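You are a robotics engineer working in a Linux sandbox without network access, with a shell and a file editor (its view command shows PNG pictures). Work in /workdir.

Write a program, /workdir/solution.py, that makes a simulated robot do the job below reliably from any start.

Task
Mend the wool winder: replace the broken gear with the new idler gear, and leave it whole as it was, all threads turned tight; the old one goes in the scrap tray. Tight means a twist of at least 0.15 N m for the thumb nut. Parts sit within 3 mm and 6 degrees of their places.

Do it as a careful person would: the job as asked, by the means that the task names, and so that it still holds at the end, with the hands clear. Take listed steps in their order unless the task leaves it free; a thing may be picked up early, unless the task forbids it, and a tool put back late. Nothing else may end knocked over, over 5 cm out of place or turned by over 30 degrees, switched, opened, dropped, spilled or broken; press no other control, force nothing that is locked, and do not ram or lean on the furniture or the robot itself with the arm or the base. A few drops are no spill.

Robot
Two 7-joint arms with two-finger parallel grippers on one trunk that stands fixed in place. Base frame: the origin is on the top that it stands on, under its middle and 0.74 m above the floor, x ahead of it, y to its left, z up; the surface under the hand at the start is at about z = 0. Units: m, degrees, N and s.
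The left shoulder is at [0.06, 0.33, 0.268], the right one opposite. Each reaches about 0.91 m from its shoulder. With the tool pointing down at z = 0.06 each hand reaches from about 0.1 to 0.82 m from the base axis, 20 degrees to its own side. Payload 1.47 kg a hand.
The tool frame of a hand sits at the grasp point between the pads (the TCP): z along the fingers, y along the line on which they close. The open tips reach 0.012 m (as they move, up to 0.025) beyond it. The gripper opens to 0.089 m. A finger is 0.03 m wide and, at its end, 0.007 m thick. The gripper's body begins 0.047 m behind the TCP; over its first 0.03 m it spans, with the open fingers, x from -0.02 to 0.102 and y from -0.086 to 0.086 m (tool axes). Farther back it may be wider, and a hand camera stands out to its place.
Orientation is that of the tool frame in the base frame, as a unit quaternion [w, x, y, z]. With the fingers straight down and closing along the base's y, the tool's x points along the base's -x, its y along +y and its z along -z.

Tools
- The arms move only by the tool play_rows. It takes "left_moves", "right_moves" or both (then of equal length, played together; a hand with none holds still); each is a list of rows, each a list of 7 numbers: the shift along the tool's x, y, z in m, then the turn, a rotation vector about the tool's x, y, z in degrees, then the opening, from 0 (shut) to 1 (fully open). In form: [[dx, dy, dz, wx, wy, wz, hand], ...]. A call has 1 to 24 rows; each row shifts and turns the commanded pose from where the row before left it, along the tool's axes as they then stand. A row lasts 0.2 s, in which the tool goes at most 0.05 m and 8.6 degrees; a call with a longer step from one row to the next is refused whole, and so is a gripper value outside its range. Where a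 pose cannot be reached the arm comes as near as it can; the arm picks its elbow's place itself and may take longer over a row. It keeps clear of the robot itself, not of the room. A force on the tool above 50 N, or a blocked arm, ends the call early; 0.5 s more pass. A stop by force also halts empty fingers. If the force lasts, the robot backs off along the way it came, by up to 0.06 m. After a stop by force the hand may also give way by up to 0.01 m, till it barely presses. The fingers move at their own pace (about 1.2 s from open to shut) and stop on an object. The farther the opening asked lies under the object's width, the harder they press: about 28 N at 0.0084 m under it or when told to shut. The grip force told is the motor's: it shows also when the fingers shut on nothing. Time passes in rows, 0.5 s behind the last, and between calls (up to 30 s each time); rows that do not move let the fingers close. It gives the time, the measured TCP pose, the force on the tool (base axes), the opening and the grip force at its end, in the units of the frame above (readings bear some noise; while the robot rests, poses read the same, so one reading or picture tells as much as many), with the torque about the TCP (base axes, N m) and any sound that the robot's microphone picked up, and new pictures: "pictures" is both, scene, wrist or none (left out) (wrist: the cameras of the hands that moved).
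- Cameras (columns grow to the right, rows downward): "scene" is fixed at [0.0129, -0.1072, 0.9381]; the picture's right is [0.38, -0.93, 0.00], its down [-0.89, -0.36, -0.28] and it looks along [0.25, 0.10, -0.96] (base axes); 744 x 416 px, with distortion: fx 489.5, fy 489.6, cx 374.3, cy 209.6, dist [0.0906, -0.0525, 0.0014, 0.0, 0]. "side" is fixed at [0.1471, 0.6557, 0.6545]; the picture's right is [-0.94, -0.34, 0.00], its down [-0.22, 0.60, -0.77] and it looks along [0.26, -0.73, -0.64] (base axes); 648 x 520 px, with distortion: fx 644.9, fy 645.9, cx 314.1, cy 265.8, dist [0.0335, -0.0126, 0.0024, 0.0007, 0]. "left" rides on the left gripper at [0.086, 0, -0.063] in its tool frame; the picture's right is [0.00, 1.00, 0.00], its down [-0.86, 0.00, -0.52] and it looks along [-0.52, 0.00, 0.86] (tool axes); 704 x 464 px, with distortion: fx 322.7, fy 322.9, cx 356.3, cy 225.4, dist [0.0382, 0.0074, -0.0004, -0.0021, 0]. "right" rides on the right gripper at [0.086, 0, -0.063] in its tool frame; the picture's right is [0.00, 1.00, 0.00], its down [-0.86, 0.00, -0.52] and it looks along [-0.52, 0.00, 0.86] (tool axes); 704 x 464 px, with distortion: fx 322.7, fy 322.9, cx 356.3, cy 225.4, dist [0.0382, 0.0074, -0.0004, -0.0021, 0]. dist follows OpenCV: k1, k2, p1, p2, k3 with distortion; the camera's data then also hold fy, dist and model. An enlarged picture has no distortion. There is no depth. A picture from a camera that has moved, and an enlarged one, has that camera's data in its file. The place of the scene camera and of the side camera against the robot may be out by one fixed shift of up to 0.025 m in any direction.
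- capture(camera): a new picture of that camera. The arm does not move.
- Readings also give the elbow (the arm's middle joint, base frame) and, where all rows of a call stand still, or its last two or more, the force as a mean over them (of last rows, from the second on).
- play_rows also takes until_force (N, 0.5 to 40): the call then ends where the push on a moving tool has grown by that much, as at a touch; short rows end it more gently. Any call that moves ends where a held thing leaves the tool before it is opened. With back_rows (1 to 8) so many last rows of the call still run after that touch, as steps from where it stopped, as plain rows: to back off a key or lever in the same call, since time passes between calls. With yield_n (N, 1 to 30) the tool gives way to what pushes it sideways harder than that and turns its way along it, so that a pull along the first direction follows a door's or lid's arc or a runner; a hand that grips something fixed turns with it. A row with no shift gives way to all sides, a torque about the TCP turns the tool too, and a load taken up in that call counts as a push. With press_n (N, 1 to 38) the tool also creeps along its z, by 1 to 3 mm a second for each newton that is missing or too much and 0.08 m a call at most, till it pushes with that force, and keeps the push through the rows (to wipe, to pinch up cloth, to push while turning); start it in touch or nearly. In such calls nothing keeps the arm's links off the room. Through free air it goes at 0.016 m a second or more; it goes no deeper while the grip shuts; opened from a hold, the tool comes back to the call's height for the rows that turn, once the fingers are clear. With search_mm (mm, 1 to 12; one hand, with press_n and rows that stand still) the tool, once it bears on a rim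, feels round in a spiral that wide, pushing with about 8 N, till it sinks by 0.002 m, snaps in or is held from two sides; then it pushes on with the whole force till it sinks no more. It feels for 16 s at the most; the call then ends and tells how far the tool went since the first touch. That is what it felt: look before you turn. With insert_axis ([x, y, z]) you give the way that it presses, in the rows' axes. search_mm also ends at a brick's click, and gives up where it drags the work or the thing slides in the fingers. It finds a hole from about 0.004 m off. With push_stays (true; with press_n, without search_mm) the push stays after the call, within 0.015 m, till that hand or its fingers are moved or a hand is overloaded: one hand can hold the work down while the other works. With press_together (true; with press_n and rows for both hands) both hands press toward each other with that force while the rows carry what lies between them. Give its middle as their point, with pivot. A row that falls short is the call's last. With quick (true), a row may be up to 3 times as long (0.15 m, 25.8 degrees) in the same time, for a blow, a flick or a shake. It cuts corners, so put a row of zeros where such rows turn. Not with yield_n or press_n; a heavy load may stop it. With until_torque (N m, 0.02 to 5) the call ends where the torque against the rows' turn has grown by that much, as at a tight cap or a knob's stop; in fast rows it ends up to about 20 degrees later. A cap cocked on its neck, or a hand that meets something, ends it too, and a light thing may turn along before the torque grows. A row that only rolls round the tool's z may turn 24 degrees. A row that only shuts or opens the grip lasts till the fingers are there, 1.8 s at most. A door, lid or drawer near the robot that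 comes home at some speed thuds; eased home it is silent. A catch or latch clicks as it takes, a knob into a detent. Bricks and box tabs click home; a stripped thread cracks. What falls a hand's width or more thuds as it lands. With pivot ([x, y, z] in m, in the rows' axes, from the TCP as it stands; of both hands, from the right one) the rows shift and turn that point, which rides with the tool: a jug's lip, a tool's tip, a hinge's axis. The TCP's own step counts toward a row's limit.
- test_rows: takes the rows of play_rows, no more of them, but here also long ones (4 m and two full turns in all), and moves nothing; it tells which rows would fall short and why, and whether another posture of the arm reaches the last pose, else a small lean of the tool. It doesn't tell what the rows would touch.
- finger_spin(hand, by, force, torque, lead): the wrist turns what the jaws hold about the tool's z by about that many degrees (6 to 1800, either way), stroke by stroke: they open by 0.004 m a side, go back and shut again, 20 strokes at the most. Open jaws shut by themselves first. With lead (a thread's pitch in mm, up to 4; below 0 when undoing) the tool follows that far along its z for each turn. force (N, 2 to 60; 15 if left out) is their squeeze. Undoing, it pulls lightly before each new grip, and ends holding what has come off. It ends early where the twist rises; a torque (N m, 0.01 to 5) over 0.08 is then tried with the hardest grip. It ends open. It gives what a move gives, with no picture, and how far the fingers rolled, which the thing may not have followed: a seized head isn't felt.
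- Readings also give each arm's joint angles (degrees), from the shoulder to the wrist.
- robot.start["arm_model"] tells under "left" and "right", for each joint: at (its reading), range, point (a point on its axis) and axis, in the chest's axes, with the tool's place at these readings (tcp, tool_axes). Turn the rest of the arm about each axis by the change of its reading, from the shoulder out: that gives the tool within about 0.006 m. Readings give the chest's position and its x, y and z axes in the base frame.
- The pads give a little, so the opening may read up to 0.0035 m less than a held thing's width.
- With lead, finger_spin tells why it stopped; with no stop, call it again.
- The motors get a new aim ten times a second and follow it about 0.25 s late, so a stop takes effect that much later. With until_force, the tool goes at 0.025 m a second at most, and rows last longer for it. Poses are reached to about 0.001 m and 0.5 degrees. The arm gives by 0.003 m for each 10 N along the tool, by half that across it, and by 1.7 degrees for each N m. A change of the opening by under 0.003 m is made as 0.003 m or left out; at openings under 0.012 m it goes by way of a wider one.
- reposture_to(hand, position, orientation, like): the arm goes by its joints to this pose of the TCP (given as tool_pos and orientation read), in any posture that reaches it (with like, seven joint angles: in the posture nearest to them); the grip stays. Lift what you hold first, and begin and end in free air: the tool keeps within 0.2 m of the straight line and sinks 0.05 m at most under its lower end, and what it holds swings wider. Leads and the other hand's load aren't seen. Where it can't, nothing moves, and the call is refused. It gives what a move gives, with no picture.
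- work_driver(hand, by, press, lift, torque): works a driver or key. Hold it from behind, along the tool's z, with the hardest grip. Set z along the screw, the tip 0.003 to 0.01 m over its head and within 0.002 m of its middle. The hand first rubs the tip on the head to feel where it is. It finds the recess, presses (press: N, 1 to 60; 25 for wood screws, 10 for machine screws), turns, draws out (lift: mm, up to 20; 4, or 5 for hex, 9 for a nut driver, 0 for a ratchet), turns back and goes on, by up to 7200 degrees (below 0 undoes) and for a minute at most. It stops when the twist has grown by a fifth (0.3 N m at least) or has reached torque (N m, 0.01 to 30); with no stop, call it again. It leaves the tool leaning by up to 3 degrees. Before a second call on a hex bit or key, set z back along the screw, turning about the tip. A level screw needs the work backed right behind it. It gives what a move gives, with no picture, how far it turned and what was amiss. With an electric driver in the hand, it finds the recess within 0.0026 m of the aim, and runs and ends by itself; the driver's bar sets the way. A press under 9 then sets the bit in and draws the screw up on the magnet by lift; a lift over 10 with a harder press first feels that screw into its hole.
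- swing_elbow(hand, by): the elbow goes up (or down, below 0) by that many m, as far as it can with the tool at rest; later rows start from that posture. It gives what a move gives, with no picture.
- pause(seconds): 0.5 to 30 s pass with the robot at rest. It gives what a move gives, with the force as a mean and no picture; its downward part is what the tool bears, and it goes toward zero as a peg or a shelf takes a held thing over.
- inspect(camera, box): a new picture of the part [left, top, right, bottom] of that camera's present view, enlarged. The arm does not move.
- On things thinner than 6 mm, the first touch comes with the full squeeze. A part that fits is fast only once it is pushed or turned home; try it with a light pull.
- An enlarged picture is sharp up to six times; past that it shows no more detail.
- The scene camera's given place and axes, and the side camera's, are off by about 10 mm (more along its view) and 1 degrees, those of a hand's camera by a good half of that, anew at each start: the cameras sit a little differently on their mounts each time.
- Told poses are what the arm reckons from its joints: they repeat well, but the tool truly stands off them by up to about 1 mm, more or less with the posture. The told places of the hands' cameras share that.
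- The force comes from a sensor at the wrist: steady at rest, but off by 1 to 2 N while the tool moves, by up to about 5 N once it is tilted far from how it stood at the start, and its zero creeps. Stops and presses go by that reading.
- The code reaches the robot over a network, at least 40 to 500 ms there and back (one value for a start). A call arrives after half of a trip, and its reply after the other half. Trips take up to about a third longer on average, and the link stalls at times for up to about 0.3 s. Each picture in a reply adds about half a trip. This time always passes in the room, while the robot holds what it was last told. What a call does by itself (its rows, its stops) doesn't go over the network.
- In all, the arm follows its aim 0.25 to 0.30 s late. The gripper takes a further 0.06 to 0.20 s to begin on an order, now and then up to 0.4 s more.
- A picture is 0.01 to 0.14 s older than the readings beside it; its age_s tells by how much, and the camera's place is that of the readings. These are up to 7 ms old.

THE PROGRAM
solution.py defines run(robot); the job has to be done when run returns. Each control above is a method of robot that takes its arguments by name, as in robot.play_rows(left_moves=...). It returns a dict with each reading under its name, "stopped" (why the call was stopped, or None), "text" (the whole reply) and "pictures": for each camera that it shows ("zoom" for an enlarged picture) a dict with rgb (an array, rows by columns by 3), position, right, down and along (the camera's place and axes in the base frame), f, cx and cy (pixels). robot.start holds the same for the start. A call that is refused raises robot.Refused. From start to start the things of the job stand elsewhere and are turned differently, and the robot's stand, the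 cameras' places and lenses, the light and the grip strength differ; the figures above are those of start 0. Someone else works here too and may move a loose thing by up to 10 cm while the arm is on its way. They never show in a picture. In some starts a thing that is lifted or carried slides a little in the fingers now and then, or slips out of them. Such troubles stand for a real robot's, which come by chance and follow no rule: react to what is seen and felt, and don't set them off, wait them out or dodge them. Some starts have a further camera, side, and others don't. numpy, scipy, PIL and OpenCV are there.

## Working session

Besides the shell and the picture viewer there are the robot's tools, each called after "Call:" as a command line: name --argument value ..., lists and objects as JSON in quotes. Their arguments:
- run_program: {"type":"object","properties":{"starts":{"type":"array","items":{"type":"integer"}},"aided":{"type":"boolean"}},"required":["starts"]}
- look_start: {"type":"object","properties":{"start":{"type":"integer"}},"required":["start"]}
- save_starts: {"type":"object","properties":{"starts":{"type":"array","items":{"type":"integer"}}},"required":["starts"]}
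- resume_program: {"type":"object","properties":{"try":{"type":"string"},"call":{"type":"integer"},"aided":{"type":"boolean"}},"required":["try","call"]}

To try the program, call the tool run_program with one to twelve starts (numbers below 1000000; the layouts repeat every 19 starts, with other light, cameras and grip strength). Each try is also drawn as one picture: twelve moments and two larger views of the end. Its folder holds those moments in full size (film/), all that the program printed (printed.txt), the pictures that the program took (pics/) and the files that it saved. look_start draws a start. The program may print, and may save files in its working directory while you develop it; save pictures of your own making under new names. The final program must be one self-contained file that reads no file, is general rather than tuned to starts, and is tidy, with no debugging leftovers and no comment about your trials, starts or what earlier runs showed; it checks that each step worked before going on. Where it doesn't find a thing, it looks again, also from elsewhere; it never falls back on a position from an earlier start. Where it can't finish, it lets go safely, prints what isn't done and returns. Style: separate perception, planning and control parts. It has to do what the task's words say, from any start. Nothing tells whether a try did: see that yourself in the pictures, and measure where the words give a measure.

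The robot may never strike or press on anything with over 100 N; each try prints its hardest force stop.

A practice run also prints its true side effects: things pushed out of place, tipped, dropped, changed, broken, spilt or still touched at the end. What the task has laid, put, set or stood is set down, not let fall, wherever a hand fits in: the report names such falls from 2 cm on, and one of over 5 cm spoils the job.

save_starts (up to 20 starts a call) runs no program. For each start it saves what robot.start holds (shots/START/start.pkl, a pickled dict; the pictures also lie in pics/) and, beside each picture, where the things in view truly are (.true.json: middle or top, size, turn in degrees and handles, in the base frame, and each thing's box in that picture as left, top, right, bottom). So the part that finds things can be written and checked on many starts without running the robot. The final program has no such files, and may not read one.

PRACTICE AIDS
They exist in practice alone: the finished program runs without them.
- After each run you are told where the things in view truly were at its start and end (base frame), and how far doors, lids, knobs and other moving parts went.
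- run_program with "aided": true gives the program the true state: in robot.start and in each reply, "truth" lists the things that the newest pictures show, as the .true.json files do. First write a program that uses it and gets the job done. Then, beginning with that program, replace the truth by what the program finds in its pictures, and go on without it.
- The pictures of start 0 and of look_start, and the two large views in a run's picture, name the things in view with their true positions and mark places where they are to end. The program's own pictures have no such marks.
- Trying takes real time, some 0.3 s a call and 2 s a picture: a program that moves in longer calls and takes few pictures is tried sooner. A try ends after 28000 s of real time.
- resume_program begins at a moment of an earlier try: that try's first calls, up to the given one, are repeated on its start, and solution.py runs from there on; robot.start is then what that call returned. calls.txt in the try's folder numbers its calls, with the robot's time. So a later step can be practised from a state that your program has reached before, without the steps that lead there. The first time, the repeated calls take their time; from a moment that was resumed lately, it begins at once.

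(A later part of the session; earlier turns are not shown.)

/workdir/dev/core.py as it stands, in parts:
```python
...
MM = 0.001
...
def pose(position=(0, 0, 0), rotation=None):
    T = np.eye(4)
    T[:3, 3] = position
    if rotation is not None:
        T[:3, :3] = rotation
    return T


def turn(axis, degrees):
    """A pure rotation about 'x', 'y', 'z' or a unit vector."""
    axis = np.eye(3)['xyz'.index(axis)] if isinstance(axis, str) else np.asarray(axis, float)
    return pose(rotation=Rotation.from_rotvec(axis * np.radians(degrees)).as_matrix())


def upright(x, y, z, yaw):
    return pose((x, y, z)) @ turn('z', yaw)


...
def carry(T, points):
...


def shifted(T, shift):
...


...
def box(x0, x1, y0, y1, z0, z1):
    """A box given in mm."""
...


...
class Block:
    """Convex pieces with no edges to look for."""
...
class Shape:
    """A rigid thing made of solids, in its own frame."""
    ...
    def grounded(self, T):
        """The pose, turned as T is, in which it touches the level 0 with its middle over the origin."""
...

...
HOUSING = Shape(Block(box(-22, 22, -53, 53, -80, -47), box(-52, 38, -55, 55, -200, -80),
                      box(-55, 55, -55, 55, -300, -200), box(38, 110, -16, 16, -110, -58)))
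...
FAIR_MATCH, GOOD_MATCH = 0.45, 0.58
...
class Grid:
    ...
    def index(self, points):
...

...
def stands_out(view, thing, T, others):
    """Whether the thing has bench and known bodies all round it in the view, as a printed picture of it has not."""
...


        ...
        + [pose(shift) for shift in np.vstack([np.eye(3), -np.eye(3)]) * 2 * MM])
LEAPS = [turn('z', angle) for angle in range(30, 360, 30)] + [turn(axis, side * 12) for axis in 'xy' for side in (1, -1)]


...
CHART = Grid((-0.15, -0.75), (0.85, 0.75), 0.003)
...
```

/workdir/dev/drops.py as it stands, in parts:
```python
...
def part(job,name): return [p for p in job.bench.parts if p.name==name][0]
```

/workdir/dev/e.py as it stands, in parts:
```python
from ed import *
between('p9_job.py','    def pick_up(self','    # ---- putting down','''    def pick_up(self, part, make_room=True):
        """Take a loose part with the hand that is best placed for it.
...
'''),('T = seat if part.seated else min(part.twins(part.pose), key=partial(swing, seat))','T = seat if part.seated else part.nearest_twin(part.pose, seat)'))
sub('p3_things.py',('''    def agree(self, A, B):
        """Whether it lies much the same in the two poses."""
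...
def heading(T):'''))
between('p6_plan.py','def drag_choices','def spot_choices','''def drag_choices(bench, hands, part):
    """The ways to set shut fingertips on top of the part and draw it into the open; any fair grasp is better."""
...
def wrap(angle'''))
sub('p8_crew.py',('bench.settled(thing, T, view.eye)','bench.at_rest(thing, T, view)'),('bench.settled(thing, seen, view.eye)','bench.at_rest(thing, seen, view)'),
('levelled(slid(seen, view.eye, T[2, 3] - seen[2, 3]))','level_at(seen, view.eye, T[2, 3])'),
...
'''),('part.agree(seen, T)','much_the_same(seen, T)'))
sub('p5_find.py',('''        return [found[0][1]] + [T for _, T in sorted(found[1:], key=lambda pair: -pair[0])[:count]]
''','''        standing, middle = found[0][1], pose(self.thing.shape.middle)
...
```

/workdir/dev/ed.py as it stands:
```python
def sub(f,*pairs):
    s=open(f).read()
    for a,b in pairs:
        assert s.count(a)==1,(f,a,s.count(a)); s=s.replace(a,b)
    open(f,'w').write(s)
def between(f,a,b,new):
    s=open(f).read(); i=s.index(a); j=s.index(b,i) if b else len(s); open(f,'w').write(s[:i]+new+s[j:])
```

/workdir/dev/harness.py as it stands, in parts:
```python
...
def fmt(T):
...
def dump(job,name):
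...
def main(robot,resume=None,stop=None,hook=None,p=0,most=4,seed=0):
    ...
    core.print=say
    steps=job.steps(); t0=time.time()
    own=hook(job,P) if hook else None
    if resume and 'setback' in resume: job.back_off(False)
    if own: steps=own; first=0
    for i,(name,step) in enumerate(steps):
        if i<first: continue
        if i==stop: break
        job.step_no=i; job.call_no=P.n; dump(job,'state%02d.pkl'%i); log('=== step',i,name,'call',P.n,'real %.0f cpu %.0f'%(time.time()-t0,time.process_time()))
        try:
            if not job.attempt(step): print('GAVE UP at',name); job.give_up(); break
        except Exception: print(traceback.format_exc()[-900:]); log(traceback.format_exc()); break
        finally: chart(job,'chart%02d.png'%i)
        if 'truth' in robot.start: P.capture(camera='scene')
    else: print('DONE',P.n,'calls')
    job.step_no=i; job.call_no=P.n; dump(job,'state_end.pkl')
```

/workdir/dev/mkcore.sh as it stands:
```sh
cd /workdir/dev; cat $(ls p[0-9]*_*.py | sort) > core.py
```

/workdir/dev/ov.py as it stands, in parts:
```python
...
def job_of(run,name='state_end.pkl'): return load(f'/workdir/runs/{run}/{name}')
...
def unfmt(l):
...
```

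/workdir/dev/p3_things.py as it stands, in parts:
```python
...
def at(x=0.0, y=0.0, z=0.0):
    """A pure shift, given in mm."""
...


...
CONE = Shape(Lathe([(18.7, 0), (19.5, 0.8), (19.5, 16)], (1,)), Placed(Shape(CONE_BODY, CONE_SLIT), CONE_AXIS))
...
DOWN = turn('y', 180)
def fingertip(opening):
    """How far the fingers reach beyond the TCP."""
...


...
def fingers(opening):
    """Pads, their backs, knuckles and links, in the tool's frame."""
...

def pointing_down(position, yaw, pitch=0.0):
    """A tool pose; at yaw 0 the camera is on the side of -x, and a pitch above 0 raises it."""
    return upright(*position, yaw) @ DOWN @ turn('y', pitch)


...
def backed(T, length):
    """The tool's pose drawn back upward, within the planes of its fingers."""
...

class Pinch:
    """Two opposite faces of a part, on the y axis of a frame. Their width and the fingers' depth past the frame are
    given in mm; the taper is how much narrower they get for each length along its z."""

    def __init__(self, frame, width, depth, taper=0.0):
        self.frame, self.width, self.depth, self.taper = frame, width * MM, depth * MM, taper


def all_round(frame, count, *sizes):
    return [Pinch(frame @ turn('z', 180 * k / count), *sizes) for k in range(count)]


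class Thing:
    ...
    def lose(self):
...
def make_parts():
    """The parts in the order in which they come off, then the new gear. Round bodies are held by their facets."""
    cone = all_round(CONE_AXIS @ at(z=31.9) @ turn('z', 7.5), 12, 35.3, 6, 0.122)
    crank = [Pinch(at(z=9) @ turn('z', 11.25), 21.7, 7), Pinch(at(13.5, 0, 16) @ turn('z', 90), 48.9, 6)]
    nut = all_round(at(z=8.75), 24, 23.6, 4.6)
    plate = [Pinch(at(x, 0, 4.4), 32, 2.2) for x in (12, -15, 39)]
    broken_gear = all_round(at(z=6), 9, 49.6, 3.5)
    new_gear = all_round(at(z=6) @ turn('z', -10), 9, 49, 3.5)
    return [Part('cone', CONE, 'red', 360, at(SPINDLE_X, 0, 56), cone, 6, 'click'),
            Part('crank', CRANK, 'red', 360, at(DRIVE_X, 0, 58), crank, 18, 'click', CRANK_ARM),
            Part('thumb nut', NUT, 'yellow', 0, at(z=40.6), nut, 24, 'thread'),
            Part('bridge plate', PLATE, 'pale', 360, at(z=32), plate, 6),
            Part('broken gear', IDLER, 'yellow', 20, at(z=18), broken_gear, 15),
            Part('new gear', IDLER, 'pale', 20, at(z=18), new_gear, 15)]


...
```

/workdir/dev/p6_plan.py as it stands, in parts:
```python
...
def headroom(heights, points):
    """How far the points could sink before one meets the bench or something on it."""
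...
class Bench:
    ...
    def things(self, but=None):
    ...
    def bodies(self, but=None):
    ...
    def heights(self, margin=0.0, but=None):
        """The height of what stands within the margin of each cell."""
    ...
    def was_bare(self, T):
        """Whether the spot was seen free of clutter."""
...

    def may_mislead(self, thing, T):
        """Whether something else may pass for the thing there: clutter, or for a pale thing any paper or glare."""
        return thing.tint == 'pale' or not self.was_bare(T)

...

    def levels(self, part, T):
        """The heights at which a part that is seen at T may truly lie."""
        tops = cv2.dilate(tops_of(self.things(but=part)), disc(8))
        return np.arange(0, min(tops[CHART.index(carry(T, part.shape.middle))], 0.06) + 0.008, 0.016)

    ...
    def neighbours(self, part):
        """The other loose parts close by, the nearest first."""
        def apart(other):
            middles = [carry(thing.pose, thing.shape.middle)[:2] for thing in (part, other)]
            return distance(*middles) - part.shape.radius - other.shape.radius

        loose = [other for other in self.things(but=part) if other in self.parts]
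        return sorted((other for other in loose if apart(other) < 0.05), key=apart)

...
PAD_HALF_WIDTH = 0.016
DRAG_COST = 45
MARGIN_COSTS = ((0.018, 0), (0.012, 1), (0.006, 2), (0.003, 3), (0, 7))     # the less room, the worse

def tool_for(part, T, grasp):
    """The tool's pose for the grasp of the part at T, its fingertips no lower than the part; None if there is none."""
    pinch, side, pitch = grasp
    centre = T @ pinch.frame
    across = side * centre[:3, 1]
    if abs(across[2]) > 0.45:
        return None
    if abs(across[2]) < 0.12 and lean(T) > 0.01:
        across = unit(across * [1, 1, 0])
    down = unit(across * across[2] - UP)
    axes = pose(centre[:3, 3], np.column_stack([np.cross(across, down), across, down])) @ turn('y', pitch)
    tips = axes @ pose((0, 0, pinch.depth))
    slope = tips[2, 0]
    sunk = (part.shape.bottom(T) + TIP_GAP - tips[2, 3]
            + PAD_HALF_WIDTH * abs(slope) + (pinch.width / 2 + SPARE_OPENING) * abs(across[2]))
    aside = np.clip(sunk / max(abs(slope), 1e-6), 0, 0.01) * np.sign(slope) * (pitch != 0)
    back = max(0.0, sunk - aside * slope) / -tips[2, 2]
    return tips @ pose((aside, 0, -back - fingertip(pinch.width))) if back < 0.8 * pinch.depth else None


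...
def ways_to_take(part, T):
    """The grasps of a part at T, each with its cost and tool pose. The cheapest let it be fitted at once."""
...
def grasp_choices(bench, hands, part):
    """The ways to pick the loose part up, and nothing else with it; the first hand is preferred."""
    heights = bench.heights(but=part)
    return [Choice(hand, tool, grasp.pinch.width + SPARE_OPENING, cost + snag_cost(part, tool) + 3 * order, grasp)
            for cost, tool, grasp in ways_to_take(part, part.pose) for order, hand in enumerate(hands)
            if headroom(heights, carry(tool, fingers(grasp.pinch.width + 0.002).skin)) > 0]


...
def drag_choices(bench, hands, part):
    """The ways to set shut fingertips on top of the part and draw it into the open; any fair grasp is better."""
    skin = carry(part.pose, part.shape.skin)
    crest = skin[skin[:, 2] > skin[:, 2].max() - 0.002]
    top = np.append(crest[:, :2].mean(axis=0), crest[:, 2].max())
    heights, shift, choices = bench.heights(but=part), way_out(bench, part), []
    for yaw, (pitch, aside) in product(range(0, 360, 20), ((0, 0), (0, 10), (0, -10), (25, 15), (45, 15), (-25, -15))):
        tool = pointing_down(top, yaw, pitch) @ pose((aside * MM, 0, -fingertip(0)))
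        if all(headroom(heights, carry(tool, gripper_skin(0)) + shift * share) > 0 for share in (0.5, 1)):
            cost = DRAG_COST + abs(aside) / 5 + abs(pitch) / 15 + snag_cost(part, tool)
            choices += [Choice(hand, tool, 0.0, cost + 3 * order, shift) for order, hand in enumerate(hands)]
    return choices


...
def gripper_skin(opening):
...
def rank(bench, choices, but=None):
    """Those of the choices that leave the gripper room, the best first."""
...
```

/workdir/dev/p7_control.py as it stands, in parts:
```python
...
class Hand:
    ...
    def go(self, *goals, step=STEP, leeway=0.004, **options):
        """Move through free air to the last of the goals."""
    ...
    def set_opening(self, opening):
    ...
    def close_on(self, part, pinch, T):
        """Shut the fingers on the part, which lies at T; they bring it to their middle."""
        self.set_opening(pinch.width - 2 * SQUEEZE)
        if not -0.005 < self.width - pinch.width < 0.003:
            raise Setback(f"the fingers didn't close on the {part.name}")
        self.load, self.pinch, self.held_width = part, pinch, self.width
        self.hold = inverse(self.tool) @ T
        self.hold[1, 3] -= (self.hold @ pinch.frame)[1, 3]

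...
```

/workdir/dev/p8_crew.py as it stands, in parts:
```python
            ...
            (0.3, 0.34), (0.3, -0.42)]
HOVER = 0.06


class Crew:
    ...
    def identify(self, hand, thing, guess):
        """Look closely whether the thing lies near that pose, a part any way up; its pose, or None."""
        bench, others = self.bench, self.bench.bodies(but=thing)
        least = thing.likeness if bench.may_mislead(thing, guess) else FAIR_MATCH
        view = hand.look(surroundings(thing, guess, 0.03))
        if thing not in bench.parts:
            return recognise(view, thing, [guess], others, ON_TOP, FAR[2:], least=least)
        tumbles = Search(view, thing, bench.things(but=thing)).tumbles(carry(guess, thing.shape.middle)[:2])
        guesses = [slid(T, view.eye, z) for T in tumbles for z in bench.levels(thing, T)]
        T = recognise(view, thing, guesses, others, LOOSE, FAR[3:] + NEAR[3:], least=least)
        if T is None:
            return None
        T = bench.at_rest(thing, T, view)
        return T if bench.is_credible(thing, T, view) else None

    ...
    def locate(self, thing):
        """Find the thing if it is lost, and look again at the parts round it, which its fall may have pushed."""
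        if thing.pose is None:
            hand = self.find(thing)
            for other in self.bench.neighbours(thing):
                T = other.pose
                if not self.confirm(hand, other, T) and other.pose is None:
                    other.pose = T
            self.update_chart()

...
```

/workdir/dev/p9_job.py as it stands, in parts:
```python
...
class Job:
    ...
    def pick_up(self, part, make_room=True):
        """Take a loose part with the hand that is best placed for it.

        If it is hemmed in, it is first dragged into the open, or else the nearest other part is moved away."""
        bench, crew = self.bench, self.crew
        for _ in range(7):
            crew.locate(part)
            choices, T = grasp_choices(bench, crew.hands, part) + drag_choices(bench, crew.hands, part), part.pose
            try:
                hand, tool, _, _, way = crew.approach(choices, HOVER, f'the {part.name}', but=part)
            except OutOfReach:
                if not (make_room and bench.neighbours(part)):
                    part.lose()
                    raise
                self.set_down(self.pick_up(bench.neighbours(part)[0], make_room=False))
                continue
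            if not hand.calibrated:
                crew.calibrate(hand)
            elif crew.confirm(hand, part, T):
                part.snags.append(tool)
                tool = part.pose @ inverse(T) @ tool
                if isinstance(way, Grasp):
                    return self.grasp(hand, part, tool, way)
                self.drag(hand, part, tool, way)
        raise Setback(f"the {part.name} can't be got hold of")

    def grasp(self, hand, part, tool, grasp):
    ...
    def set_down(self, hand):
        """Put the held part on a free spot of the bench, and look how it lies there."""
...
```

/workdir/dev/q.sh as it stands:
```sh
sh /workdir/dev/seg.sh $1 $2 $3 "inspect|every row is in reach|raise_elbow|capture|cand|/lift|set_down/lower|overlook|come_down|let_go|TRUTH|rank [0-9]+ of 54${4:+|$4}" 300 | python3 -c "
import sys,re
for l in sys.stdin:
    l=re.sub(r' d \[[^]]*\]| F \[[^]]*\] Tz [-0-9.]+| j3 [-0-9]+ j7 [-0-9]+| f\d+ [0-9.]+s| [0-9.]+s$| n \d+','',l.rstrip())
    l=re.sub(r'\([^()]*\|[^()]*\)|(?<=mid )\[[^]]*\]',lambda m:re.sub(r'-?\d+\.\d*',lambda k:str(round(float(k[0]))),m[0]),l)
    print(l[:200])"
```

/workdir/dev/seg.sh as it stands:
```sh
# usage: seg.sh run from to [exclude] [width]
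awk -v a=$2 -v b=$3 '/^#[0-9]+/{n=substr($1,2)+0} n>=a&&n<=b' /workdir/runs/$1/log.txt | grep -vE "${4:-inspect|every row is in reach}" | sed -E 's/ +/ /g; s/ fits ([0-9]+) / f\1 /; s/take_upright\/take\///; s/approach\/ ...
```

```bash
cd /workdir/dev; python3 - <<'E'
from ed import sub,between
between('p6_plan.py','    def may_mislead','    def levels','''    def least_match(self, thing, T):
        """How well the thing has to match there. Clutter may pass for it, and for a pale thing so may glare."""
        return 0.55 if self.was_bare(T) and thing.tint != 'pale' else thing.likeness

    def is_credible(self, part, T, view):
        """Whether the part can truly lie at T, neither in mid air nor merely outlined on paper."""
        if headroom(self.heights(0.006, but=part), carry(T, part.shape.skin)) > 0.03:
            return False
        return part.tint != 'pale' or stands_out(view, part, T, self.bodies(but=part))

''')
sub('p8_crew.py',("least = thing.likeness if bench.may_mislead(thing, guess) else FAIR_MATCH","least = bench.least_match(thing, guess)"),
('''look again at the parts round it, which its fall may have pushed."""''','''look again at what lies round it, which its fall may have pushed."""'''))
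sub('p6_plan.py',('''        """The other loose parts close by, the nearest first."""''','''        """The other loose things close by, the nearest first."""'''),
('''        loose = [other for other in self.things(but=part) if other in self.parts]
''','''        loose = [other for other in self.things(but=part) if other is not self.winder]
'''),
('''carry(tool, fingers(grasp.pinch.width + 0.002).skin)) > 0]''','''carry(tool, jaws(grasp.pinch.width).skin)) > 0]'''),
('''        if all(headroom(heights, carry(tool, gripper_skin(0)) + shift * share) > 0 for share in (0.5, 1)):
''','''        stations = [carry(tool, gripper_skin(0)) + shift * share for share in (0.5, 1)]
        if headroom(heights, np.vstack(stations + [carry(backed(tool, HOVER), gripper_skin(AJAR))])) > 0:
'''),
('''DRAG_COST = 45
''','''AJAR = 0.036                # the least opening through which the camera sees what lies ahead of the fingers
HOVER = 0.06
DRAG_COST = 45
'''))
sub('p8_crew.py',('''HOVER = 0.06
''',''))
sub('p3_things.py',('''def pointing_down(''','''@cache
def jaws(opening):
    """The pads and the space between them."""
    half, tip = opening / 2 / MM + 8, fingertip(opening) / MM
    return Shape(Block(box(-16, 16, -half, half, tip - 42, tip)))


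def pointing_down('''))
sub('p7_control.py',("if not -0.005 < self.width - pinch.width < 0.003:","if not -0.005 < self.width - pinch.width < 0.0018 + 0.012 * pinch.taper:"))
sub('p9_job.py',('''                if not (make_room and bench.neighbours(part)):
                    part.lose()
                    raise
                self.set_down(self.pick_up(bench.neighbours(part)[0], make_room=False))
                continue
            if not hand.calibrated:
''','''                others = [other for other in bench.neighbours(part) if make_room and other in bench.parts]
                if not others:
                    part.lose()
                    raise
                self.set_down(self.pick_up(others[0], make_room=False))
                continue
            if hand.opening < AJAR:
                hand.set_opening(AJAR)
            if not hand.calibrated:
'''),
('''        part.lose()
        hand.go(backed(tool, 0.012)''','''        part.lose()
        hand.set_opening(0)
        hand.go(backed(tool, 0.012)'''))
E
sh mkcore.sh; grep -n "neighbours" p*_*.py | cut -c1-140; cd ..; cat > solution.py <<'E'
import sys; sys.path.insert(0,'/workdir/dev'); import harness
def run(robot): harness.main(robot,resume='/workdir/runs/062_start3018/setback146.pkl',stop=4)
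E
```

```text
p6_plan.py:135:    def neighbours(self, part):
p8_crew.py:157:            for other in self.bench.neighbours(thing):
p9_job.py:234:                others = [other for other in bench.neighbours(part) if make_room and other in bench.parts]
```

Call:
resume_program --try "062_start3018" --call 146 --aided true

```text
start 3018: the program ran to its end; ended at 359 s after 38 calls; force stops 0; side effects: none; picture: runs/063_start3018/film.png
truly, at the start (base frame, m): drive gear middle [0.365, 0.045, 0.043], turned -90.0 degrees; spindle gear middle [0.365, -0.039, 0.042], turned -90.0 degrees; idler gear middle [0.087, 0.125, 0.006], turned -125.0 degrees; bridge plate middle [0.365, 0.009, 0.036], turned -90.0 degrees; thumb nut middle [0.365, -0.003, 0.048], turned -90.0 degrees; crank middle [0.365, 0.058, 0.077], turned -90.0 degrees; winding cone middle [0.365, -0.043, 0.104], turned -90.0 degrees; broken gear middle [0.365, -0.003, 0.024], turned -90.0 degrees; dish top [0.269, -0.151, 0.004], turned -76.0 degrees; scrap tray middle [0.269, -0.151, 0.009], turned -76.0 degrees; wool winder leaflet middle [0.565, -0.085, 0.133], turned -100.0 degrees; finial middle [0.355, 0.34, 0.015], turned 180.0 degrees
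truly, at the end (base frame, m): drive gear middle [0.365, 0.045, 0.043], turned -90.0 degrees; spindle gear middle [0.365, -0.039, 0.042], turned -90.0 degrees; idler gear middle [0.087, 0.125, 0.006], turned -125.0 degrees; bridge plate middle [0.366, 0.009, 0.036], turned -90.0 degrees; thumb nut middle [0.271, -0.042, 0.007], turned 173.0 degrees; crank middle [0.257, 0.102, 0.019], turned -35.0 degrees; winding cone middle [0.198, 0.006, 0.048], turned -90.0 degrees; broken gear middle [0.365, -0.003, 0.024], turned -90.0 degrees; dish top [0.27, -0.156, 0.004], turned -75.0 degrees; scrap tray middle [0.27, -0.156, 0.009], turned -75.0 degrees; wool winder leaflet middle [0.565, -0.085, 0.133], turned -100.0 degrees; padded arm middle [0.274, 0.484, 0.007], turned -86.0 degrees; finial middle [0.355, 0.34, 0.015], turned 180.0 degrees; bust section middle [0.408, 0.45, 0.04], turned -100.0 degrees; dress form foot middle [0.335, 0.6, 0.013], turned -90.0 degrees; padded arm middle [0.272, 0.404, 0.007], turned -93.0 degrees
```

```bash
cd /workdir; cat > solution.py <<'E'
import sys; sys.path.insert(0,'/workdir/dev'); import harness
def run(robot): harness.main(robot,resume='/workdir/runs/062_start3013/setback043.pkl',stop=2)
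E
```

```text
(no output)
```

Call:
resume_program --try "062_start3013" --call 43 --aided true

```text
start 3013: the program ran to its end; ended at 1889 s after 619 calls; force stops 0; side effects: none; picture: runs/064_start3013/film.png
truly, at the start (base frame, m): drive gear middle [0.365, 0.145, 0.043], turned -90.0 degrees; spindle gear middle [0.365, 0.061, 0.042], turned -90.0 degrees; idler gear middle [0.222, 0.164, 0.006], turned -121.0 degrees; bridge plate middle [0.365, 0.109, 0.036], turned -90.0 degrees; thumb nut middle [0.365, 0.097, 0.048], turned -90.0 degrees; crank middle [0.365, 0.158, 0.077], turned -90.0 degrees; winding cone middle [0.365, 0.057, 0.104], turned -90.0 degrees; broken gear middle [0.365, 0.097, 0.024], turned -90.0 degrees; dish top [0.251, -0.128, 0.004], turned -72.0 degrees; wool winder leaflet middle [0.518, 0.164, 0.133], turned -87.0 degrees; finial middle [0.355, 0.44, 0.015], turned 180.0 degrees; scrap tray middle [0.251, -0.128, 0.009], turned -72.0 degrees
truly, at the end (base frame, m): drive gear middle [0.365, 0.145, 0.043], turned -83.0 degrees; spindle gear middle [0.365, 0.061, 0.042], turned -79.0 degrees; idler gear middle [0.222, 0.164, 0.006], turned -121.0 degrees; bridge plate middle [0.365, 0.109, 0.036], turned -90.0 degrees; thumb nut middle [0.365, 0.097, 0.048], turned -90.0 degrees; crank middle [0.364, 0.158, 0.077], turned -83.0 degrees; winding cone middle [0.421, -0.006, 0.041], turned -19.0 degrees; broken gear middle [0.365, 0.097, 0.024], turned -99.0 degrees; dish top [0.251, -0.128, 0.004], turned -72.0 degrees; padded arm middle [0.272, 0.504, 0.007], turned -93.0 degrees; bust section middle [0.408, 0.55, 0.04], turned -100.0 degrees; padded arm middle [0.274, 0.584, 0.007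], turned -86.0 degrees; finial middle [0.355, 0.44, 0.015], turned 180.0 degrees; dress form foot middle [0.335, 0.7, 0.013], turned -90.0 degrees
#143 Setback: the cone can't be got hold of.
#234 Setback: the cone can't be got hold of.
#309 Setback: the cone can't be got hold of.
#395 Setback: the cone can't be got hold of.
#465 Setback: the cone can't be got hold of.
#569 Setback: the cone can't be got hold of.
#658 Setback: the cone can't be got hold of.
GAVE UP at take off the cone
```

```bash
cd /workdir; cp dev/core.py solution.py; sh dev/q.sh 064_start3013 43 110 "rec (crank|broken|new)|fit winder|test_rows" | cut -c1-150 | head -40
```

```text
 rec cone OK (411 76 67 | 163 -58 102) score 0.89 tint 0.94 mid [418 116 39] T[416. 115. 36.] yaw -79.0 tilt 120
 rank 115 of 136 ('r (413 86 107 | 0 0 0) pen 45.0 str 0.4', '')
#51 106s lay_aside/take/pick_up/go r (412 79 363 | 0 2 -15) w 0.0/23
#52 108s lay_aside/take/pick_up/go r (413 87 167 | 0 0 0) w 0.0/23
#53 110s lay_aside/take/pick_up/set_opening r (413 87 167 | 0 0 0) w 36.0/0
 rec cone OK (410 78 66 | 165 -58 99) score 0.87 tint 0.93 mid [417 118 38 ] T[416. 115. 36.] yaw -79.0 tilt 120
#55 115s lay_aside/take/pick_up/drag/set_opening r (413 87 167 | 0 0 0) w 0.0/23
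#56 118s lay_aside/take/pick_up/drag/go r (414 88 119 | 0 1 0) w 0.0/23
#57 121s lay_aside/take/pick_up/drag/feel_down r (414 88 106 | 0 1 0) w 0.0/22 TOUCH
#58 123s lay_aside/take/pick_up/drag r (398 88 104 | 0 1 0) w 0.0/23
 rec cone OK (398 72 41 | 89 51 159) score 0.78 tint 0.92 mid [417 117 45] T[415. 114. 36.] yaw -56.0 tilt 118
 rank 74 of 116 ('r (412 91 98 | 0 0 -100) pen 47.0 str 0.0', '')
#66 148s lay_aside/take/pick_up/go r (411 92 158 | 0 0 -100) w 0.0/22
#67 150s lay_aside/take/pick_up/set_opening r (411 91 158 | 0 0 -100) w 36.0/0
 rec cone OK (399 71 40 | 88 50 159) score 0.70 tint 0.87 mid [418 117 43] T[415. 114. 36.] yaw -56.0 tilt 118
#69 153s lay_aside/take/pick_up/drag/set_opening r (411 91 158 | 0 0 -100) w 0.0/22
#70 156s lay_aside/take/pick_up/drag/go r (412 90 110 | 0 0 -100) w 0.0/23
#71 159s lay_aside/take/pick_up/drag/feel_down r (413 90 104 | 0 0 -100) w 0.0/22 TOUCH
#72 160s lay_aside/take/pick_up/drag/feel_down r (413 90 104 | 0 0 -100) w 0.0/23 TOUCH
#73 162s lay_aside/take/pick_up/drag/feel_down r (413 90 104 | 0 0 -100) w 0.0/22 TOUCH
#74 165s lay_aside/take/pick_up/drag r (400 41 103 | 0 0 -100) w 0.0/22
 rec cone OK (402 77 65 | 137 -49 124) score 0.82 tint 0.91 mid [416 116 39] T[416. 114. 36.] yaw -55.0 tilt 118
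 rank 111 of 138 ('r (406 86 103 | 0 0 20) pen 53.0 str 0.8', '')
#81 186s lay_aside/take/pick_up/go r (404 85 163 | 0 0 20) w 0.0/22
#82 188s lay_aside/take/pick_up/set_opening r (404 85 164 | 0 0 20) w 36.0/0
 rec cone OK (402 77 64 | 137 -49 124) score 0.89 tint 0.92 mid [415 116 38] T[416. 114. 36.] yaw -55.0 tilt 118
#84 191s lay_aside/take/pick_up/drag/set_opening r (404 85 164 | 0 0 20) w 0.0/23
#85 195s lay_aside/take/pick_up/drag/go r (406 86 115 | 0 0 20) w 0.0/23
#86 198s lay_aside/take/pick_up/drag/feel_down r (406 87 105 | 0 0 20) w 0.0/23 TOUCH
#87 202s lay_aside/take/pick_up/drag r (393 39 103 | 0 0 20) w 0.0/23
 rec cone OK (404 75 65 | 135 -48 127) score 0.85 tint 0.93 mid [417 115 39] T[417. 113. 36.] yaw -54.0 tilt 118
 rank 117 of 148 ('r (407 84 108 | 0 0 -80) pen 53.0 str 0.0', '')
#95 231s lay_aside/take/pick_up/go r (406 83 168 | 0 0 -80) w 0.0/21
#96 233s lay_aside/take/pick_up/set_opening r (406 83 168 | 0 0 -80) w 36.0/0
 rec cone OK (406 76 63 | 137 -50 125) score 0.73 tint 0.86 mid [418 115 38] T[417. 113. 36.] yaw -54.0 tilt 118
#98 236s lay_aside/take/pick_up/drag/set_opening r (406 83 167 | 0 0 -80) w 0.0/23
#99 239s lay_aside/take/pick_up/drag/go r (407 86 118 | 1 0 -80) w 0.0/22
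#100 243s lay_aside/take/pick_up/drag/feel_down r (407 86 105 | 1 0 -80) w 0.0/23 TOUCH
#101 246s lay_aside/take/pick_up/drag r (394 38 103 | 1 0 -80) w 0.0/22
 rec cone OK (403 76 64 | 132 -46 130) score 0.81 tint 0.94 mid [417 116 39] T[417. 114. 37.] yaw -53.0 tilt 118
```

```bash
cd /workdir/dev; python3 - <<'E'
from ed import sub
sub('p3_things.py',('''    given in mm; the taper is how much narrower they get for each length along its z."""

    def __init__(self, frame, width, depth, taper=0.0):
        self.frame, self.width, self.depth, self.taper = frame, width * MM, depth * MM, taper
''','''    given in mm; the taper is how much narrower they get for each length along its z. Some can't be reached from the
    part's upper side."""

    def __init__(self, frame, width, depth, taper=0.0, from_below=False):
        self.frame, self.width, self.depth = frame, width * MM, depth * MM
        self.taper, self.from_below = taper, from_below
'''),
('''def all_round(frame, count, *sizes):
    return [Pinch(frame @ turn('z', 180 * k / count), *sizes) for k in range(count)]''','''def all_round(frame, count, *sizes, **kind):
    return [Pinch(frame @ turn('z', 180 * k / count), *sizes, **kind) for k in range(count)]'''),
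('''12, 35.3, 6, 0.122)
''','''12, 35.3, 6, taper=0.122)
    cone += all_round(at(z=3), 12, 38.6, 8, from_below=True)
'''))
sub('p6_plan.py',('''    tips = axes @ pose((0, 0, pinch.depth))
''','''    if pinch.from_below and axes[:3, 2] @ T[:3, 2] < 0.2:
        return None
    tips = axes @ pose((0, 0, pinch.depth))
'''))
E
sh mkcore.sh; cat > t30.py <<'E'
from ov import *
import time
run='064_start3013'; job=job_of(run,'setback143.pkl'); b=job.bench; cone=b.parts[0]
for s in ('(410 78 66 | 165 -58 99)','(402 77 64 | 137 -49 124)','(399 71 40 | 88 50 159)'):
    cone.pose=unfmt(s); cone.snags=[]; t=time.time()
    ch=grasp_choices(b,job.crew.hands,cone); r=rank(b,ch,cone)
    print(len(ch),len(r),'%.1fs'%(time.time()-t),[(c.hand.side[0],fmt(c.pose@DOWN),round(c.penalty,1),c.detail.pinch.from_below,c.detail.pitch) for c in r[:2]])
cone.pose=upright(0.2,0,0,0); print([ (round(w[0],1),w[2].pinch.from_below) for w in ways_to_take(cone,cone.pose)][:3], any(w[2].pinch.from_below for w in ways_to_take(cone,cone.pose)))
cone.pose=shifted(CONE.grounded(turn('y',82)),[0.2,0,0]); w=ways_to_take(cone,cone.pose); print([(round(x[0],1),x[2].pitch) for x in w if not x[2].pinch.from_below][:3],[(round(x[0],1),x[2].pitch) for x in w if x[2].pinch.from_below][:3])
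E
python3 t30.py
```

```text
12 0 0.1s []
82 0 0.1s []
0 0 0.1s []
[(np.float64(0.2), False), (np.float64(1.2), False), (np.float64(2.2), False)] False
[(np.float64(4.8), -38), (np.float64(4.8), -28), (np.float64(5.4), -15)] [(np.float64(23.6), 28), (np.float64(23.7), 28), (np.float64(23.7), -28)]
```

```bash
cd /workdir/dev; cat > t31.py <<'E'
from ov import *
run='064_start3013'; job=job_of(run,'setback143.pkl'); b=job.bench; cone=b.parts[0]
cone.pose=unfmt('(410 78 66 | 165 -58 99)'); cone.snags=[]
H=b.heights(but=cone)
print('profile x', [(round(x,3),round(float(H[CHART.index(np.array([x,0.08,0]))]),3)) for x in np.arange(0.34,0.54,0.012)])
W=[w for w in ways_to_take(cone,cone.pose) if w[2].pinch.from_below]; print(len(W))
for c,tool,g in W[:40:3]:
    out=[]
    for S in (jaws(g.pinch.width),fingers(round(g.pinch.width+0.016,3)),fingers(round(g.pinch.width+0.008,3)),HOUSING):
        P=carry(tool,S.skin); d=P[:,2]-H[CHART.index(P)]; out.append((round(d.min()*1000),np.round(P[d.argmin()]*1000).astype(int).tolist()))
    print(round(c,1),g.pitch,g.side,fmt(tool@DOWN),out)
E
python3 t31.py | cut -c1-260
```

```text
profile x [(np.float64(0.34), 0.016), (np.float64(0.352), 0.041), (np.float64(0.364), 0.041), (np.float64(0.376), 0.041), (np.float64(0.388), 0.016), (np.float64(0.4), 0.016), (np.float64(0.412), 0.016), (np.float64(0.424), 0.0), (np.float64(0.436), 0.04), (np
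52
21.0 0 -1 (410.38 80.55 80.53 | 0.0 0.0 78.5) [(-4, [440, 91, 56]), (-58, [485, 73, 122]), (-40, [482, 73, 120]), (8, [467, 92, 128])]
22.3 0 1 (408.18 80.69 80.38 | 7.9 0.0 -93.8) [(0, [437, 95, 60]), (-26, [452, 81, 74]), (-11, [470, 84, 129]), (34, [455, 86, 134])]
23.4 15 -1 (416.24 82.88 79.24 | 18.4 14.3 75.1) [(-10, [437, 84, 50]), (-119, [509, 69, 121]), (-114, [510, 78, 126]), (-110, [517, 125, 150])]
23.8 0 -1 (404.74 80.11 79.50 | 20.6 -0.0 -85.6) [(6, [437, 67, 66]), (-9, [446, 67, 71]), (-2, [373, 86, 53]), (32, [362, 171, 128])]
24.4 -15 1 (416.24 82.88 79.24 | -18.4 -14.3 -104.9) [(-10, [437, 84, 50]), (-119, [509, 69, 121]), (-114, [510, 78, 126]), (-95, [510, 111, 145])]
24.7 0 1 (415.00 78.91 79.76 | -17.8 0.0 -109.5) [(-11, [438, 88, 49]), (-104, [494, 51, 96]), (-101, [494, 57, 99]), (-70, [483, 172, 130])]
25.1 15 1 (407.98 76.54 79.84 | 8.2 14.9 -91.7) [(-4, [438, 65, 56]), (-28, [452, 71, 72]), (-14, [471, 55, 126]), (38, [454, 83, 138])]
25.6 -15 -1 (407.98 76.54 79.84 | -8.2 -14.9 88.3) [(-4, [438, 65, 56]), (-28, [452, 71, 72]), (-14, [471, 55, 126]), (38, [454, 83, 138])]
26.0 -15 -1 (409.55 76.47 79.98 | 0.0 -15.0 78.5) [(-4, [437, 75, 56]), (-42, [479, 44, 118]), (-40, [479, 59, 120]), (8, [461, 62, 128])]
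28.6 -15 1 (405.26 75.98 78.99 | -21.3 -14.0 99.8) [(2, [439, 69, 62]), (-12, [447, 69, 68]), (-2, [447, 75, 78]), (12, [373, -15, 139])]
42.0 -48 -1 (408.12 68.73 75.11 | -11.7 -47.4 94.9) [(-9, [437, 74, 51]), (-33, [475, 29, 107]), (-34, [474, 30, 106]), (-32, [359, -13, 95])]
42.0 -28 -1 (407.94 73.15 78.52 | -8.9 -27.7 90.4) [(-6, [439, 68, 54]), (-30, [452, 71, 70]), (-20, [473, 44, 120]), (16, [364, -4, 143])]
42.0 -38 -1 (410.72 69.93 76.52 | 22.1 -35.9 57.0) [(-5, [438, 83, 55]), (-71, [482, 24, 89]), (-71, [479, 26, 89]), (-50, [373, -19, 77])]
42.1 -28 -1 (411.94 71.99 77.97 | 20.0 -26.6 61.2) [(-7, [438, 82, 53]), (-71, [482, 24, 89]), (-72, [479, 26, 88]), (-33, [373, -19, 94])]
```

```bash
cd /workdir/dev; python3 - <<'E'
from ed import sub
sub('p3_things.py',('''    given in mm; the taper is how much narrower they get for each length along its z. Some can't be reached from the
    part's upper side."""

    def __init__(self, frame, width, depth, taper=0.0, from_below=False):
        self.frame, self.width, self.depth = frame, width * MM, depth * MM
        self.taper, self.from_below = taper, from_below
''','''    given in mm; the taper is how much narrower they get for each length along its z."""

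    def __init__(self, frame, width, depth, taper=0.0):
        self.frame, self.width, self.depth, self.taper = frame, width * MM, depth * MM, taper
'''),
('''def all_round(frame, count, *sizes, **kind):
    return [Pinch(frame @ turn('z', 180 * k / count), *sizes, **kind) for k in range(count)]''','''def all_round(frame, count, *sizes):
    return [Pinch(frame @ turn('z', 180 * k / count), *sizes) for k in range(count)]'''),
('''12, 35.3, 6, taper=0.122)
    cone += all_round(at(z=3), 12, 38.6, 8, from_below=True)
''','''12, 35.3, 6, 0.122)
'''))
sub('p6_plan.py',('''    if pinch.from_below and axes[:3, 2] @ T[:3, 2] < 0.2:
        return None
''',''))
sub('p5_find.py',('''LEAPS = [turn('z', angle) for angle in range(30, 360, 30)] + [turn(axis, side * 12) for axis in 'xy' for side in (1, -1)]
''','''LEAPS = ([turn('z', angle) for angle in range(30, 360, 30)]
         + [turn(axis, side * 12) for axis, side in product('xy', (1, -1))])
'''))
sub('harness.py',('''            s.n+=1
            fr=''','''            s.n+=1
            if s.job and s.n-getattr(s,'step_at',s.n)>170: raise RuntimeError('too many calls in one step')
            fr='''),("job.step_no=i; job.call_no=P.n; dump(job,'state%02d.pkl'%i)","P.step_at=P.n; job.step_no=i; job.call_no=P.n; dump(job,'state%02d.pkl'%i)"),
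("except Exception: print(traceback.format_exc()[-900:])","except Exception: print(traceback.format_exc()[-200:])"))
E
sh mkcore.sh; awk 'length>120' core.py; python3 unused.py; cd ..; cat > solution.py <<'E'
import sys; sys.path.insert(0,'/workdir/dev'); import harness
def run(robot): harness.main(robot,p=0.12,most=2,seed=5)
E
```

```text
unused ['run', '_']
edges {'eye'}
edges {'eye'}
scan {'merit'}
```

Call:
run_program --starts '[3019,3020,3021,3022,3023,3024]' --aided true

```text
start 3019: the program ran to its end; ended at 617 s after 321 calls; force stops 0; side effects: none; picture: runs/065_start3019/film.png
truly, at the start (base frame, m): drive gear middle [0.365, 0.045, 0.043], turned -90.0 degrees; spindle gear middle [0.365, -0.039, 0.042], turned -90.0 degrees; idler gear middle [0.207, 0.064, 0.006], turned -148.0 degrees; bridge plate middle [0.365, 0.009, 0.036], turned -90.0 degrees; thumb nut middle [0.365, -0.003, 0.048], turned -90.0 degrees; crank middle [0.365, 0.058, 0.077], turned -90.0 degrees; winding cone middle [0.365, -0.043, 0.104], turned -90.0 degrees; broken gear middle [0.365, -0.003, 0.024], turned -90.0 degrees; dish top [0.244, -0.138, 0.004], turned -96.0 degrees; wool winder leaflet middle [0.579, 0.1, 0.133], turned -90.0 degrees; scrap tray middle [0.244, -0.138, 0.009], turned -96.0 degrees; finial middle [0.355, 0.34, 0.015], turned 180.0 degrees
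truly, at the end (base frame, m): drive gear middle [0.365, 0.045, 0.043], turned -91.0 degrees; spindle gear middle [0.365, -0.039, 0.042], turned -91.0 degrees; idler gear middle [0.365, -0.003, 0.024], turned -130.0 degrees; bridge plate middle [0.365, 0.008, 0.036], turned -90.0 degrees; thumb nut middle [0.365, -0.003, 0.047], turned 46.0 degrees; crank middle [0.365, 0.058, 0.077], turned -91.0 degrees; winding cone middle [0.365, -0.043, 0.104], turned -91.0 degrees; broken gear middle [0.244, -0.138, 0.01], turned -90.0 degrees; dish top [0.244, -0.138, 0.004], turned -96.0 degrees; padded arm middle [0.274, 0.484, 0.007], turned -86.0 degrees; bust section middle [0.408, 0.45, 0.04], turned -100.0 degrees; dress form foot middle [0.335, 0.6, 0.013], turned -90.0 degrees; padded arm middle [0.272, 0.404, 0.007], turned -93.0 degrees; finial middle [0.355, 0.34, 0.015], turned 180.0 degrees; waist section middle [0.265, 0.73, 0.013], turned -105.0 degrees
DONE 321 calls

start 3020: the program ran to its end; ended at 601 s after 330 calls; force stops 0; side effects: none; picture: runs/065_start3020/film.png
truly, at the start (base frame, m): drive gear middle [0.365, 0.045, 0.043], turned -90.0 degrees; spindle gear middle [0.365, -0.039, 0.042], turned -90.0 degrees; idler gear middle [0.243, 0.202, 0.006], turned 37.0 degrees; bridge plate middle [0.365, 0.009, 0.036], turned -90.0 degrees; thumb nut middle [0.365, -0.003, 0.048], turned -90.0 degrees; crank middle [0.365, 0.058, 0.077], turned -90.0 degrees; winding cone middle [0.365, -0.043, 0.104], turned -90.0 degrees; broken gear middle [0.365, -0.003, 0.024], turned -90.0 degrees; dish top [0.248, -0.189, 0.004], turned -75.0 degrees; wool winder leaflet middle [0.537, -0.086, 0.133], turned -87.0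 degrees; scrap tray middle [0.248, -0.189, 0.009], turned -75.0 degrees; finial middle [0.355, 0.34, 0.015], turned 180.0 degrees
truly, at the end (base frame, m): drive gear middle [0.365, 0.045, 0.043], turned -91.0 degrees; spindle gear middle [0.365, -0.039, 0.042], turned -90.0 degrees; idler gear middle [0.365, -0.003, 0.024], turned 70.0 degrees; bridge plate middle [0.365, 0.009, 0.036], turned -90.0 degrees; thumb nut middle [0.365, -0.003, 0.047], turned -27.0 degrees; crank middle [0.365, 0.058, 0.077], turned -91.0 degrees; winding cone middle [0.365, -0.043, 0.104], turned -90.0 degrees; broken gear middle [0.248, -0.188, 0.01], turned -120.0 degrees; dish top [0.248, -0.189, 0.004], turned -75.0 degrees; padded arm middle [0.274, 0.484, 0.007], turned -86.0 degrees; bust section middle [0.408, 0.45, 0.04], turned -100.0 degrees; padded arm middle [0.272, 0.404, 0.007], turned -93.0 degrees; finial middle [0.355, 0.34, 0.015], turned 180.0 degrees
DONE 330 calls

start 3021: the program ran to its end; ended at 700 s after 343 calls; force stops 0; side effects: none; picture: runs/065_start3021/film.png
truly, at the start (base frame, m): drive gear middle [0.365, 0.045, 0.043], turned -90.0 degrees; spindle gear middle [0.365, -0.039, 0.042], turned -90.0 degrees; idler gear middle [0.249, 0.238, 0.006], turned 18.0 degrees; bridge plate middle [0.365, 0.009, 0.036], turned -90.0 degrees; thumb nut middle [0.365, -0.003, 0.048], turned -90.0 degrees; crank middle [0.365, 0.059, 0.077], turned -90.0 degrees; winding cone middle [0.365, -0.043, 0.104], turned -90.0 degrees; broken gear middle [0.365, -0.003, 0.024], turned -90.0 degrees; dish top [0.225, -0.19, 0.004], turned -75.0 degrees; scrap tray middle [0.225, -0.19, 0.009], turned -75.0 degrees; wool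 winder leaflet middle [0.567, 0.053, 0.133], turned -104.0 degrees; finial middle [0.355, 0.34, 0.015], turned -180.0 degrees; padded arm middle [0.272, 0.404, 0.007], turned -93.0 degrees; bust section middle [0.408, 0.45, 0.04], turned -100.0 degrees
truly, at the end (base frame, m): drive gear middle [0.365, 0.045, 0.043], turned -91.0 degrees; spindle gear middle [0.365, -0.039, 0.042], turned -90.0 degrees; idler gear middle [0.365, -0.003, 0.024], turned 30.0 degrees; bridge plate middle [0.365, 0.009, 0.036], turned -90.0 degrees; thumb nut middle [0.365, -0.003, 0.047], turned -4.0 degrees; crank middle [0.365, 0.058, 0.077], turned -91.0 degrees; winding cone middle [0.365, -0.043, 0.104], turned -90.0 degrees; broken gear middle [0.226, -0.189, 0.01], turned -120.0 degrees; dish top [0.225, -0.19, 0.004], turned -75.0 degrees; padded arm middle [0.273, 0.484, 0.007], turned -86.0 degrees; bust section middle [0.408, 0.45, 0.04], turned -100.0 degrees; dress form foot middle [0.335, 0.6, 0.013], turned -90.0 degrees; padded arm middle [0.272, 0.404, 0.007], turned -93.0 degrees; finial middle [0.355, 0.34, 0.015], turned -180.0 degrees; waist section middle [0.265, 0.73, 0.013], turned -105.0 degrees
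#180 Setback: the right hand was stopped: stopped in row 16 (right hand): the force on the tool changed by as much as was asked; the commanded pose now lies on the row's line, as far along as the tool got.
DONE 343 calls

start 3022: the program ran to its end; ended at 60 s after 57 calls; force stops 0; side effects: none; picture: runs/065_start3022/film.png
truly, at the start (base frame, m): drive gear middle [0.315, 0.095, 0.043], turned -90.0 degrees; idler gear middle [0.226, 0.13, 0.006], turned 143.0 degrees; bridge plate middle [0.315, 0.059, 0.036], turned -90.0 degrees; thumb nut middle [0.315, 0.047, 0.048], turned -90.0 degrees; crank middle [0.315, 0.109, 0.077], turned -90.0 degrees; winding cone middle [0.315, 0.007, 0.104], turned -90.0 degrees; broken gear middle [0.315, 0.047, 0.024], turned -90.0 degrees; dish top [0.295, -0.158, 0.004], turned -56.0 degrees; finial middle [0.305, 0.39, 0.015], turned -180.0 degrees; wool winder leaflet middle [0.56, 0.048, 0.133], turned -85.0 degrees; bust section middle [0.358, 0.5, 0.04], turned -100.0 degrees; padded arm middle [0.222, 0.454, 0.007], turned -93.0 degrees; scrap tray middle [0.295, -0.158, 0.009], turned -56.0 degrees; padded arm middle [0.223, 0.534, 0.007], turned -86.0 degrees
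truly, at the end (base frame, m): drive gear middle [0.315, 0.095, 0.043], turned -90.0 degrees; idler gear middle [0.226, 0.13, 0.006], turned 143.0 degrees; bridge plate middle [0.315, 0.059, 0.036], turned -90.0 degrees; thumb nut middle [0.315, 0.047, 0.048], turned -90.0 degrees; crank middle [0.315, 0.109, 0.077], turned -90.0 degrees; winding cone middle [0.315, 0.007, 0.104], turned -90.0 degrees; broken gear middle [0.315, 0.047, 0.024], turned -90.0 degrees; dish top [0.295, -0.158, 0.004], turned -56.0 degrees; bust section middle [0.358, 0.5, 0.04], turned -100.0 degrees; padded arm middle [0.223, 0.534, 0.007], turned -86.0 degrees; padded arm middle [0.222, 0.454, 0.007], turned -93.0 degrees; finial middle [0.305, 0.39, 0.015], turned -180.0 degrees; dress form foot middle [0.285, 0.65, 0.013], turned -90.0 degrees
#37 Setback: the winder doesn't look as it should.
#40 Setback: the winder doesn't look as it should.
#43 Setback: the winder doesn't look as it should.
#46 Setback: the winder doesn't look as it should.
#49 Setback: the winder doesn't look as it should.
#52 Setback: the winder doesn't look as it should.
#55 Setback: the winder doesn't look as it should.
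GAVE UP at take off the cone

start 3023: the program ran to its end; ended at 664 s after 353 calls; force stops 0; side effects: none; picture: runs/065_start3023/film.png
truly, at the start (base frame, m): drive gear middle [0.365, -0.005, 0.043], turned -90.0 degrees; spindle gear middle [0.365, -0.089, 0.042], turned -90.0 degrees; idler gear middle [0.441, 0.041, 0.006], turned -99.0 degrees; bridge plate middle [0.365, -0.041, 0.036], turned -90.0 degrees; thumb nut middle [0.365, -0.053, 0.048], turned -90.0 degrees; crank middle [0.365, 0.008, 0.077], turned -90.0 degrees; winding cone middle [0.365, -0.093, 0.104], turned -90.0 degrees; broken gear middle [0.365, -0.053, 0.024], turned -90.0 degrees; dish top [0.37, -0.308, 0.004], turned -58.0 degrees; scrap tray middle [0.37, -0.308, 0.009], turned -58.0 degrees; wool winder leaflet middle [0.617, -0.079, 0.133], turned -94.0 degrees
truly, at the end (base frame, m): drive gear middle [0.365, -0.005, 0.043], turned -91.0 degrees; spindle gear middle [0.365, -0.089, 0.042], turned -91.0 degrees; idler gear middle [0.365, -0.053, 0.024], turned 150.0 degrees; bridge plate middle [0.365, -0.041, 0.036], turned -90.0 degrees; thumb nut middle [0.365, -0.053, 0.047], turned 46.0 degrees; crank middle [0.365, 0.008, 0.077], turned -91.0 degrees; winding cone middle [0.365, -0.093, 0.104], turned -91.0 degrees; broken gear middle [0.37, -0.309, 0.01], turned 165.0 degrees; dish top [0.37, -0.308, 0.004], turned -58.0 degrees; dress form foot middle [0.335, 0.55, 0.013], turned -90.0 degrees; padded arm middle [0.273, 0.434, 0.007], turned -86.0 degrees; bust section middle [0.408, 0.4, 0.04], turned -100.0 degrees; padded arm middle [0.272, 0.354, 0.007], turned -93.0 degrees
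#188 Setback: the bridge plate slipped out of the fingers.
#203 Setback: the right hand was stopped: stopped in row 16 (right hand): the force on the tool changed by as much as was asked; the commanded pose now lies on the row's line, as far along as the tool got.
DONE 353 calls

start 3024: the program ran to its end; ended at 855 s after 419 calls; force stops 0; side effects: none; picture: runs/065_start3024/film.png
truly, at the start (base frame, m): drive gear middle [0.265, -0.055, 0.043], turned -90.0 degrees; spindle gear middle [0.265, -0.139, 0.042], turned -90.0 degrees; idler gear middle [0.212, 0.091, 0.006], turned 32.0 degrees; bridge plate middle [0.265, -0.091, 0.036], turned -90.0 degrees; thumb nut middle [0.265, -0.103, 0.048], turned -90.0 degrees; crank middle [0.265, -0.041, 0.077], turned -90.0 degrees; winding cone middle [0.265, -0.143, 0.104], turned -90.0 degrees; broken gear middle [0.265, -0.103, 0.024], turned -90.0 degrees; dish top [0.234, -0.363, 0.004], turned -88.0 degrees; wool winder leaflet middle [0.456, 0.0, 0.133], turned -80.0 degrees; scrap tray middle [0.234, -0.363, 0.009], turned -88.0 degrees; finial middle [0.255, 0.24, 0.015], turned -180.0 degrees
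truly, at the end (base frame, m): drive gear middle [0.265, -0.055, 0.043], turned -90.0 degrees; spindle gear middle [0.265, -0.139, 0.042], turned -90.0 degrees; idler gear middle [0.265, -0.103, 0.024], turned -51.0 degrees; bridge plate middle [0.266, -0.09, 0.036], turned -90.0 degrees; thumb nut middle [0.265, -0.103, 0.047], turned 110.0 degrees; crank middle [0.265, -0.041, 0.077], turned -90.0 degrees; winding cone middle [0.265, -0.143, 0.104], turned -90.0 degrees; broken gear middle [0.234, -0.362, 0.01], turned 136.0 degrees; dish top [0.234, -0.363, 0.004], turned -88.0 degrees; dress form foot middle [0.235, 0.5, 0.013], turned -90.0 degrees; hip section middle [0.285, 0.64, 0.023], turned -78.0 degrees; dress form leaflet middle [0.524, 0.5, 0.133], turned -90.0 degrees; bust section middle [0.308, 0.35, 0.04], turned -100.0 degrees; waist section middle [0.165, 0.63, 0.013], turned -105.0 degrees; scrap tray middle [0.234, -0.363, 0.009], turned -88.0 degrees; padded arm middle [0.173, 0.384, 0.007], turned -86.0 degrees
#172 Setback: the new gear slipped out of the fingers.
#192 Setback: the new gear slipped out of the fingers.
#211 Setback: the new gear slipped out of the fingers.
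#273 Setback: the bridge plate was moved.
DONE 419 calls
```

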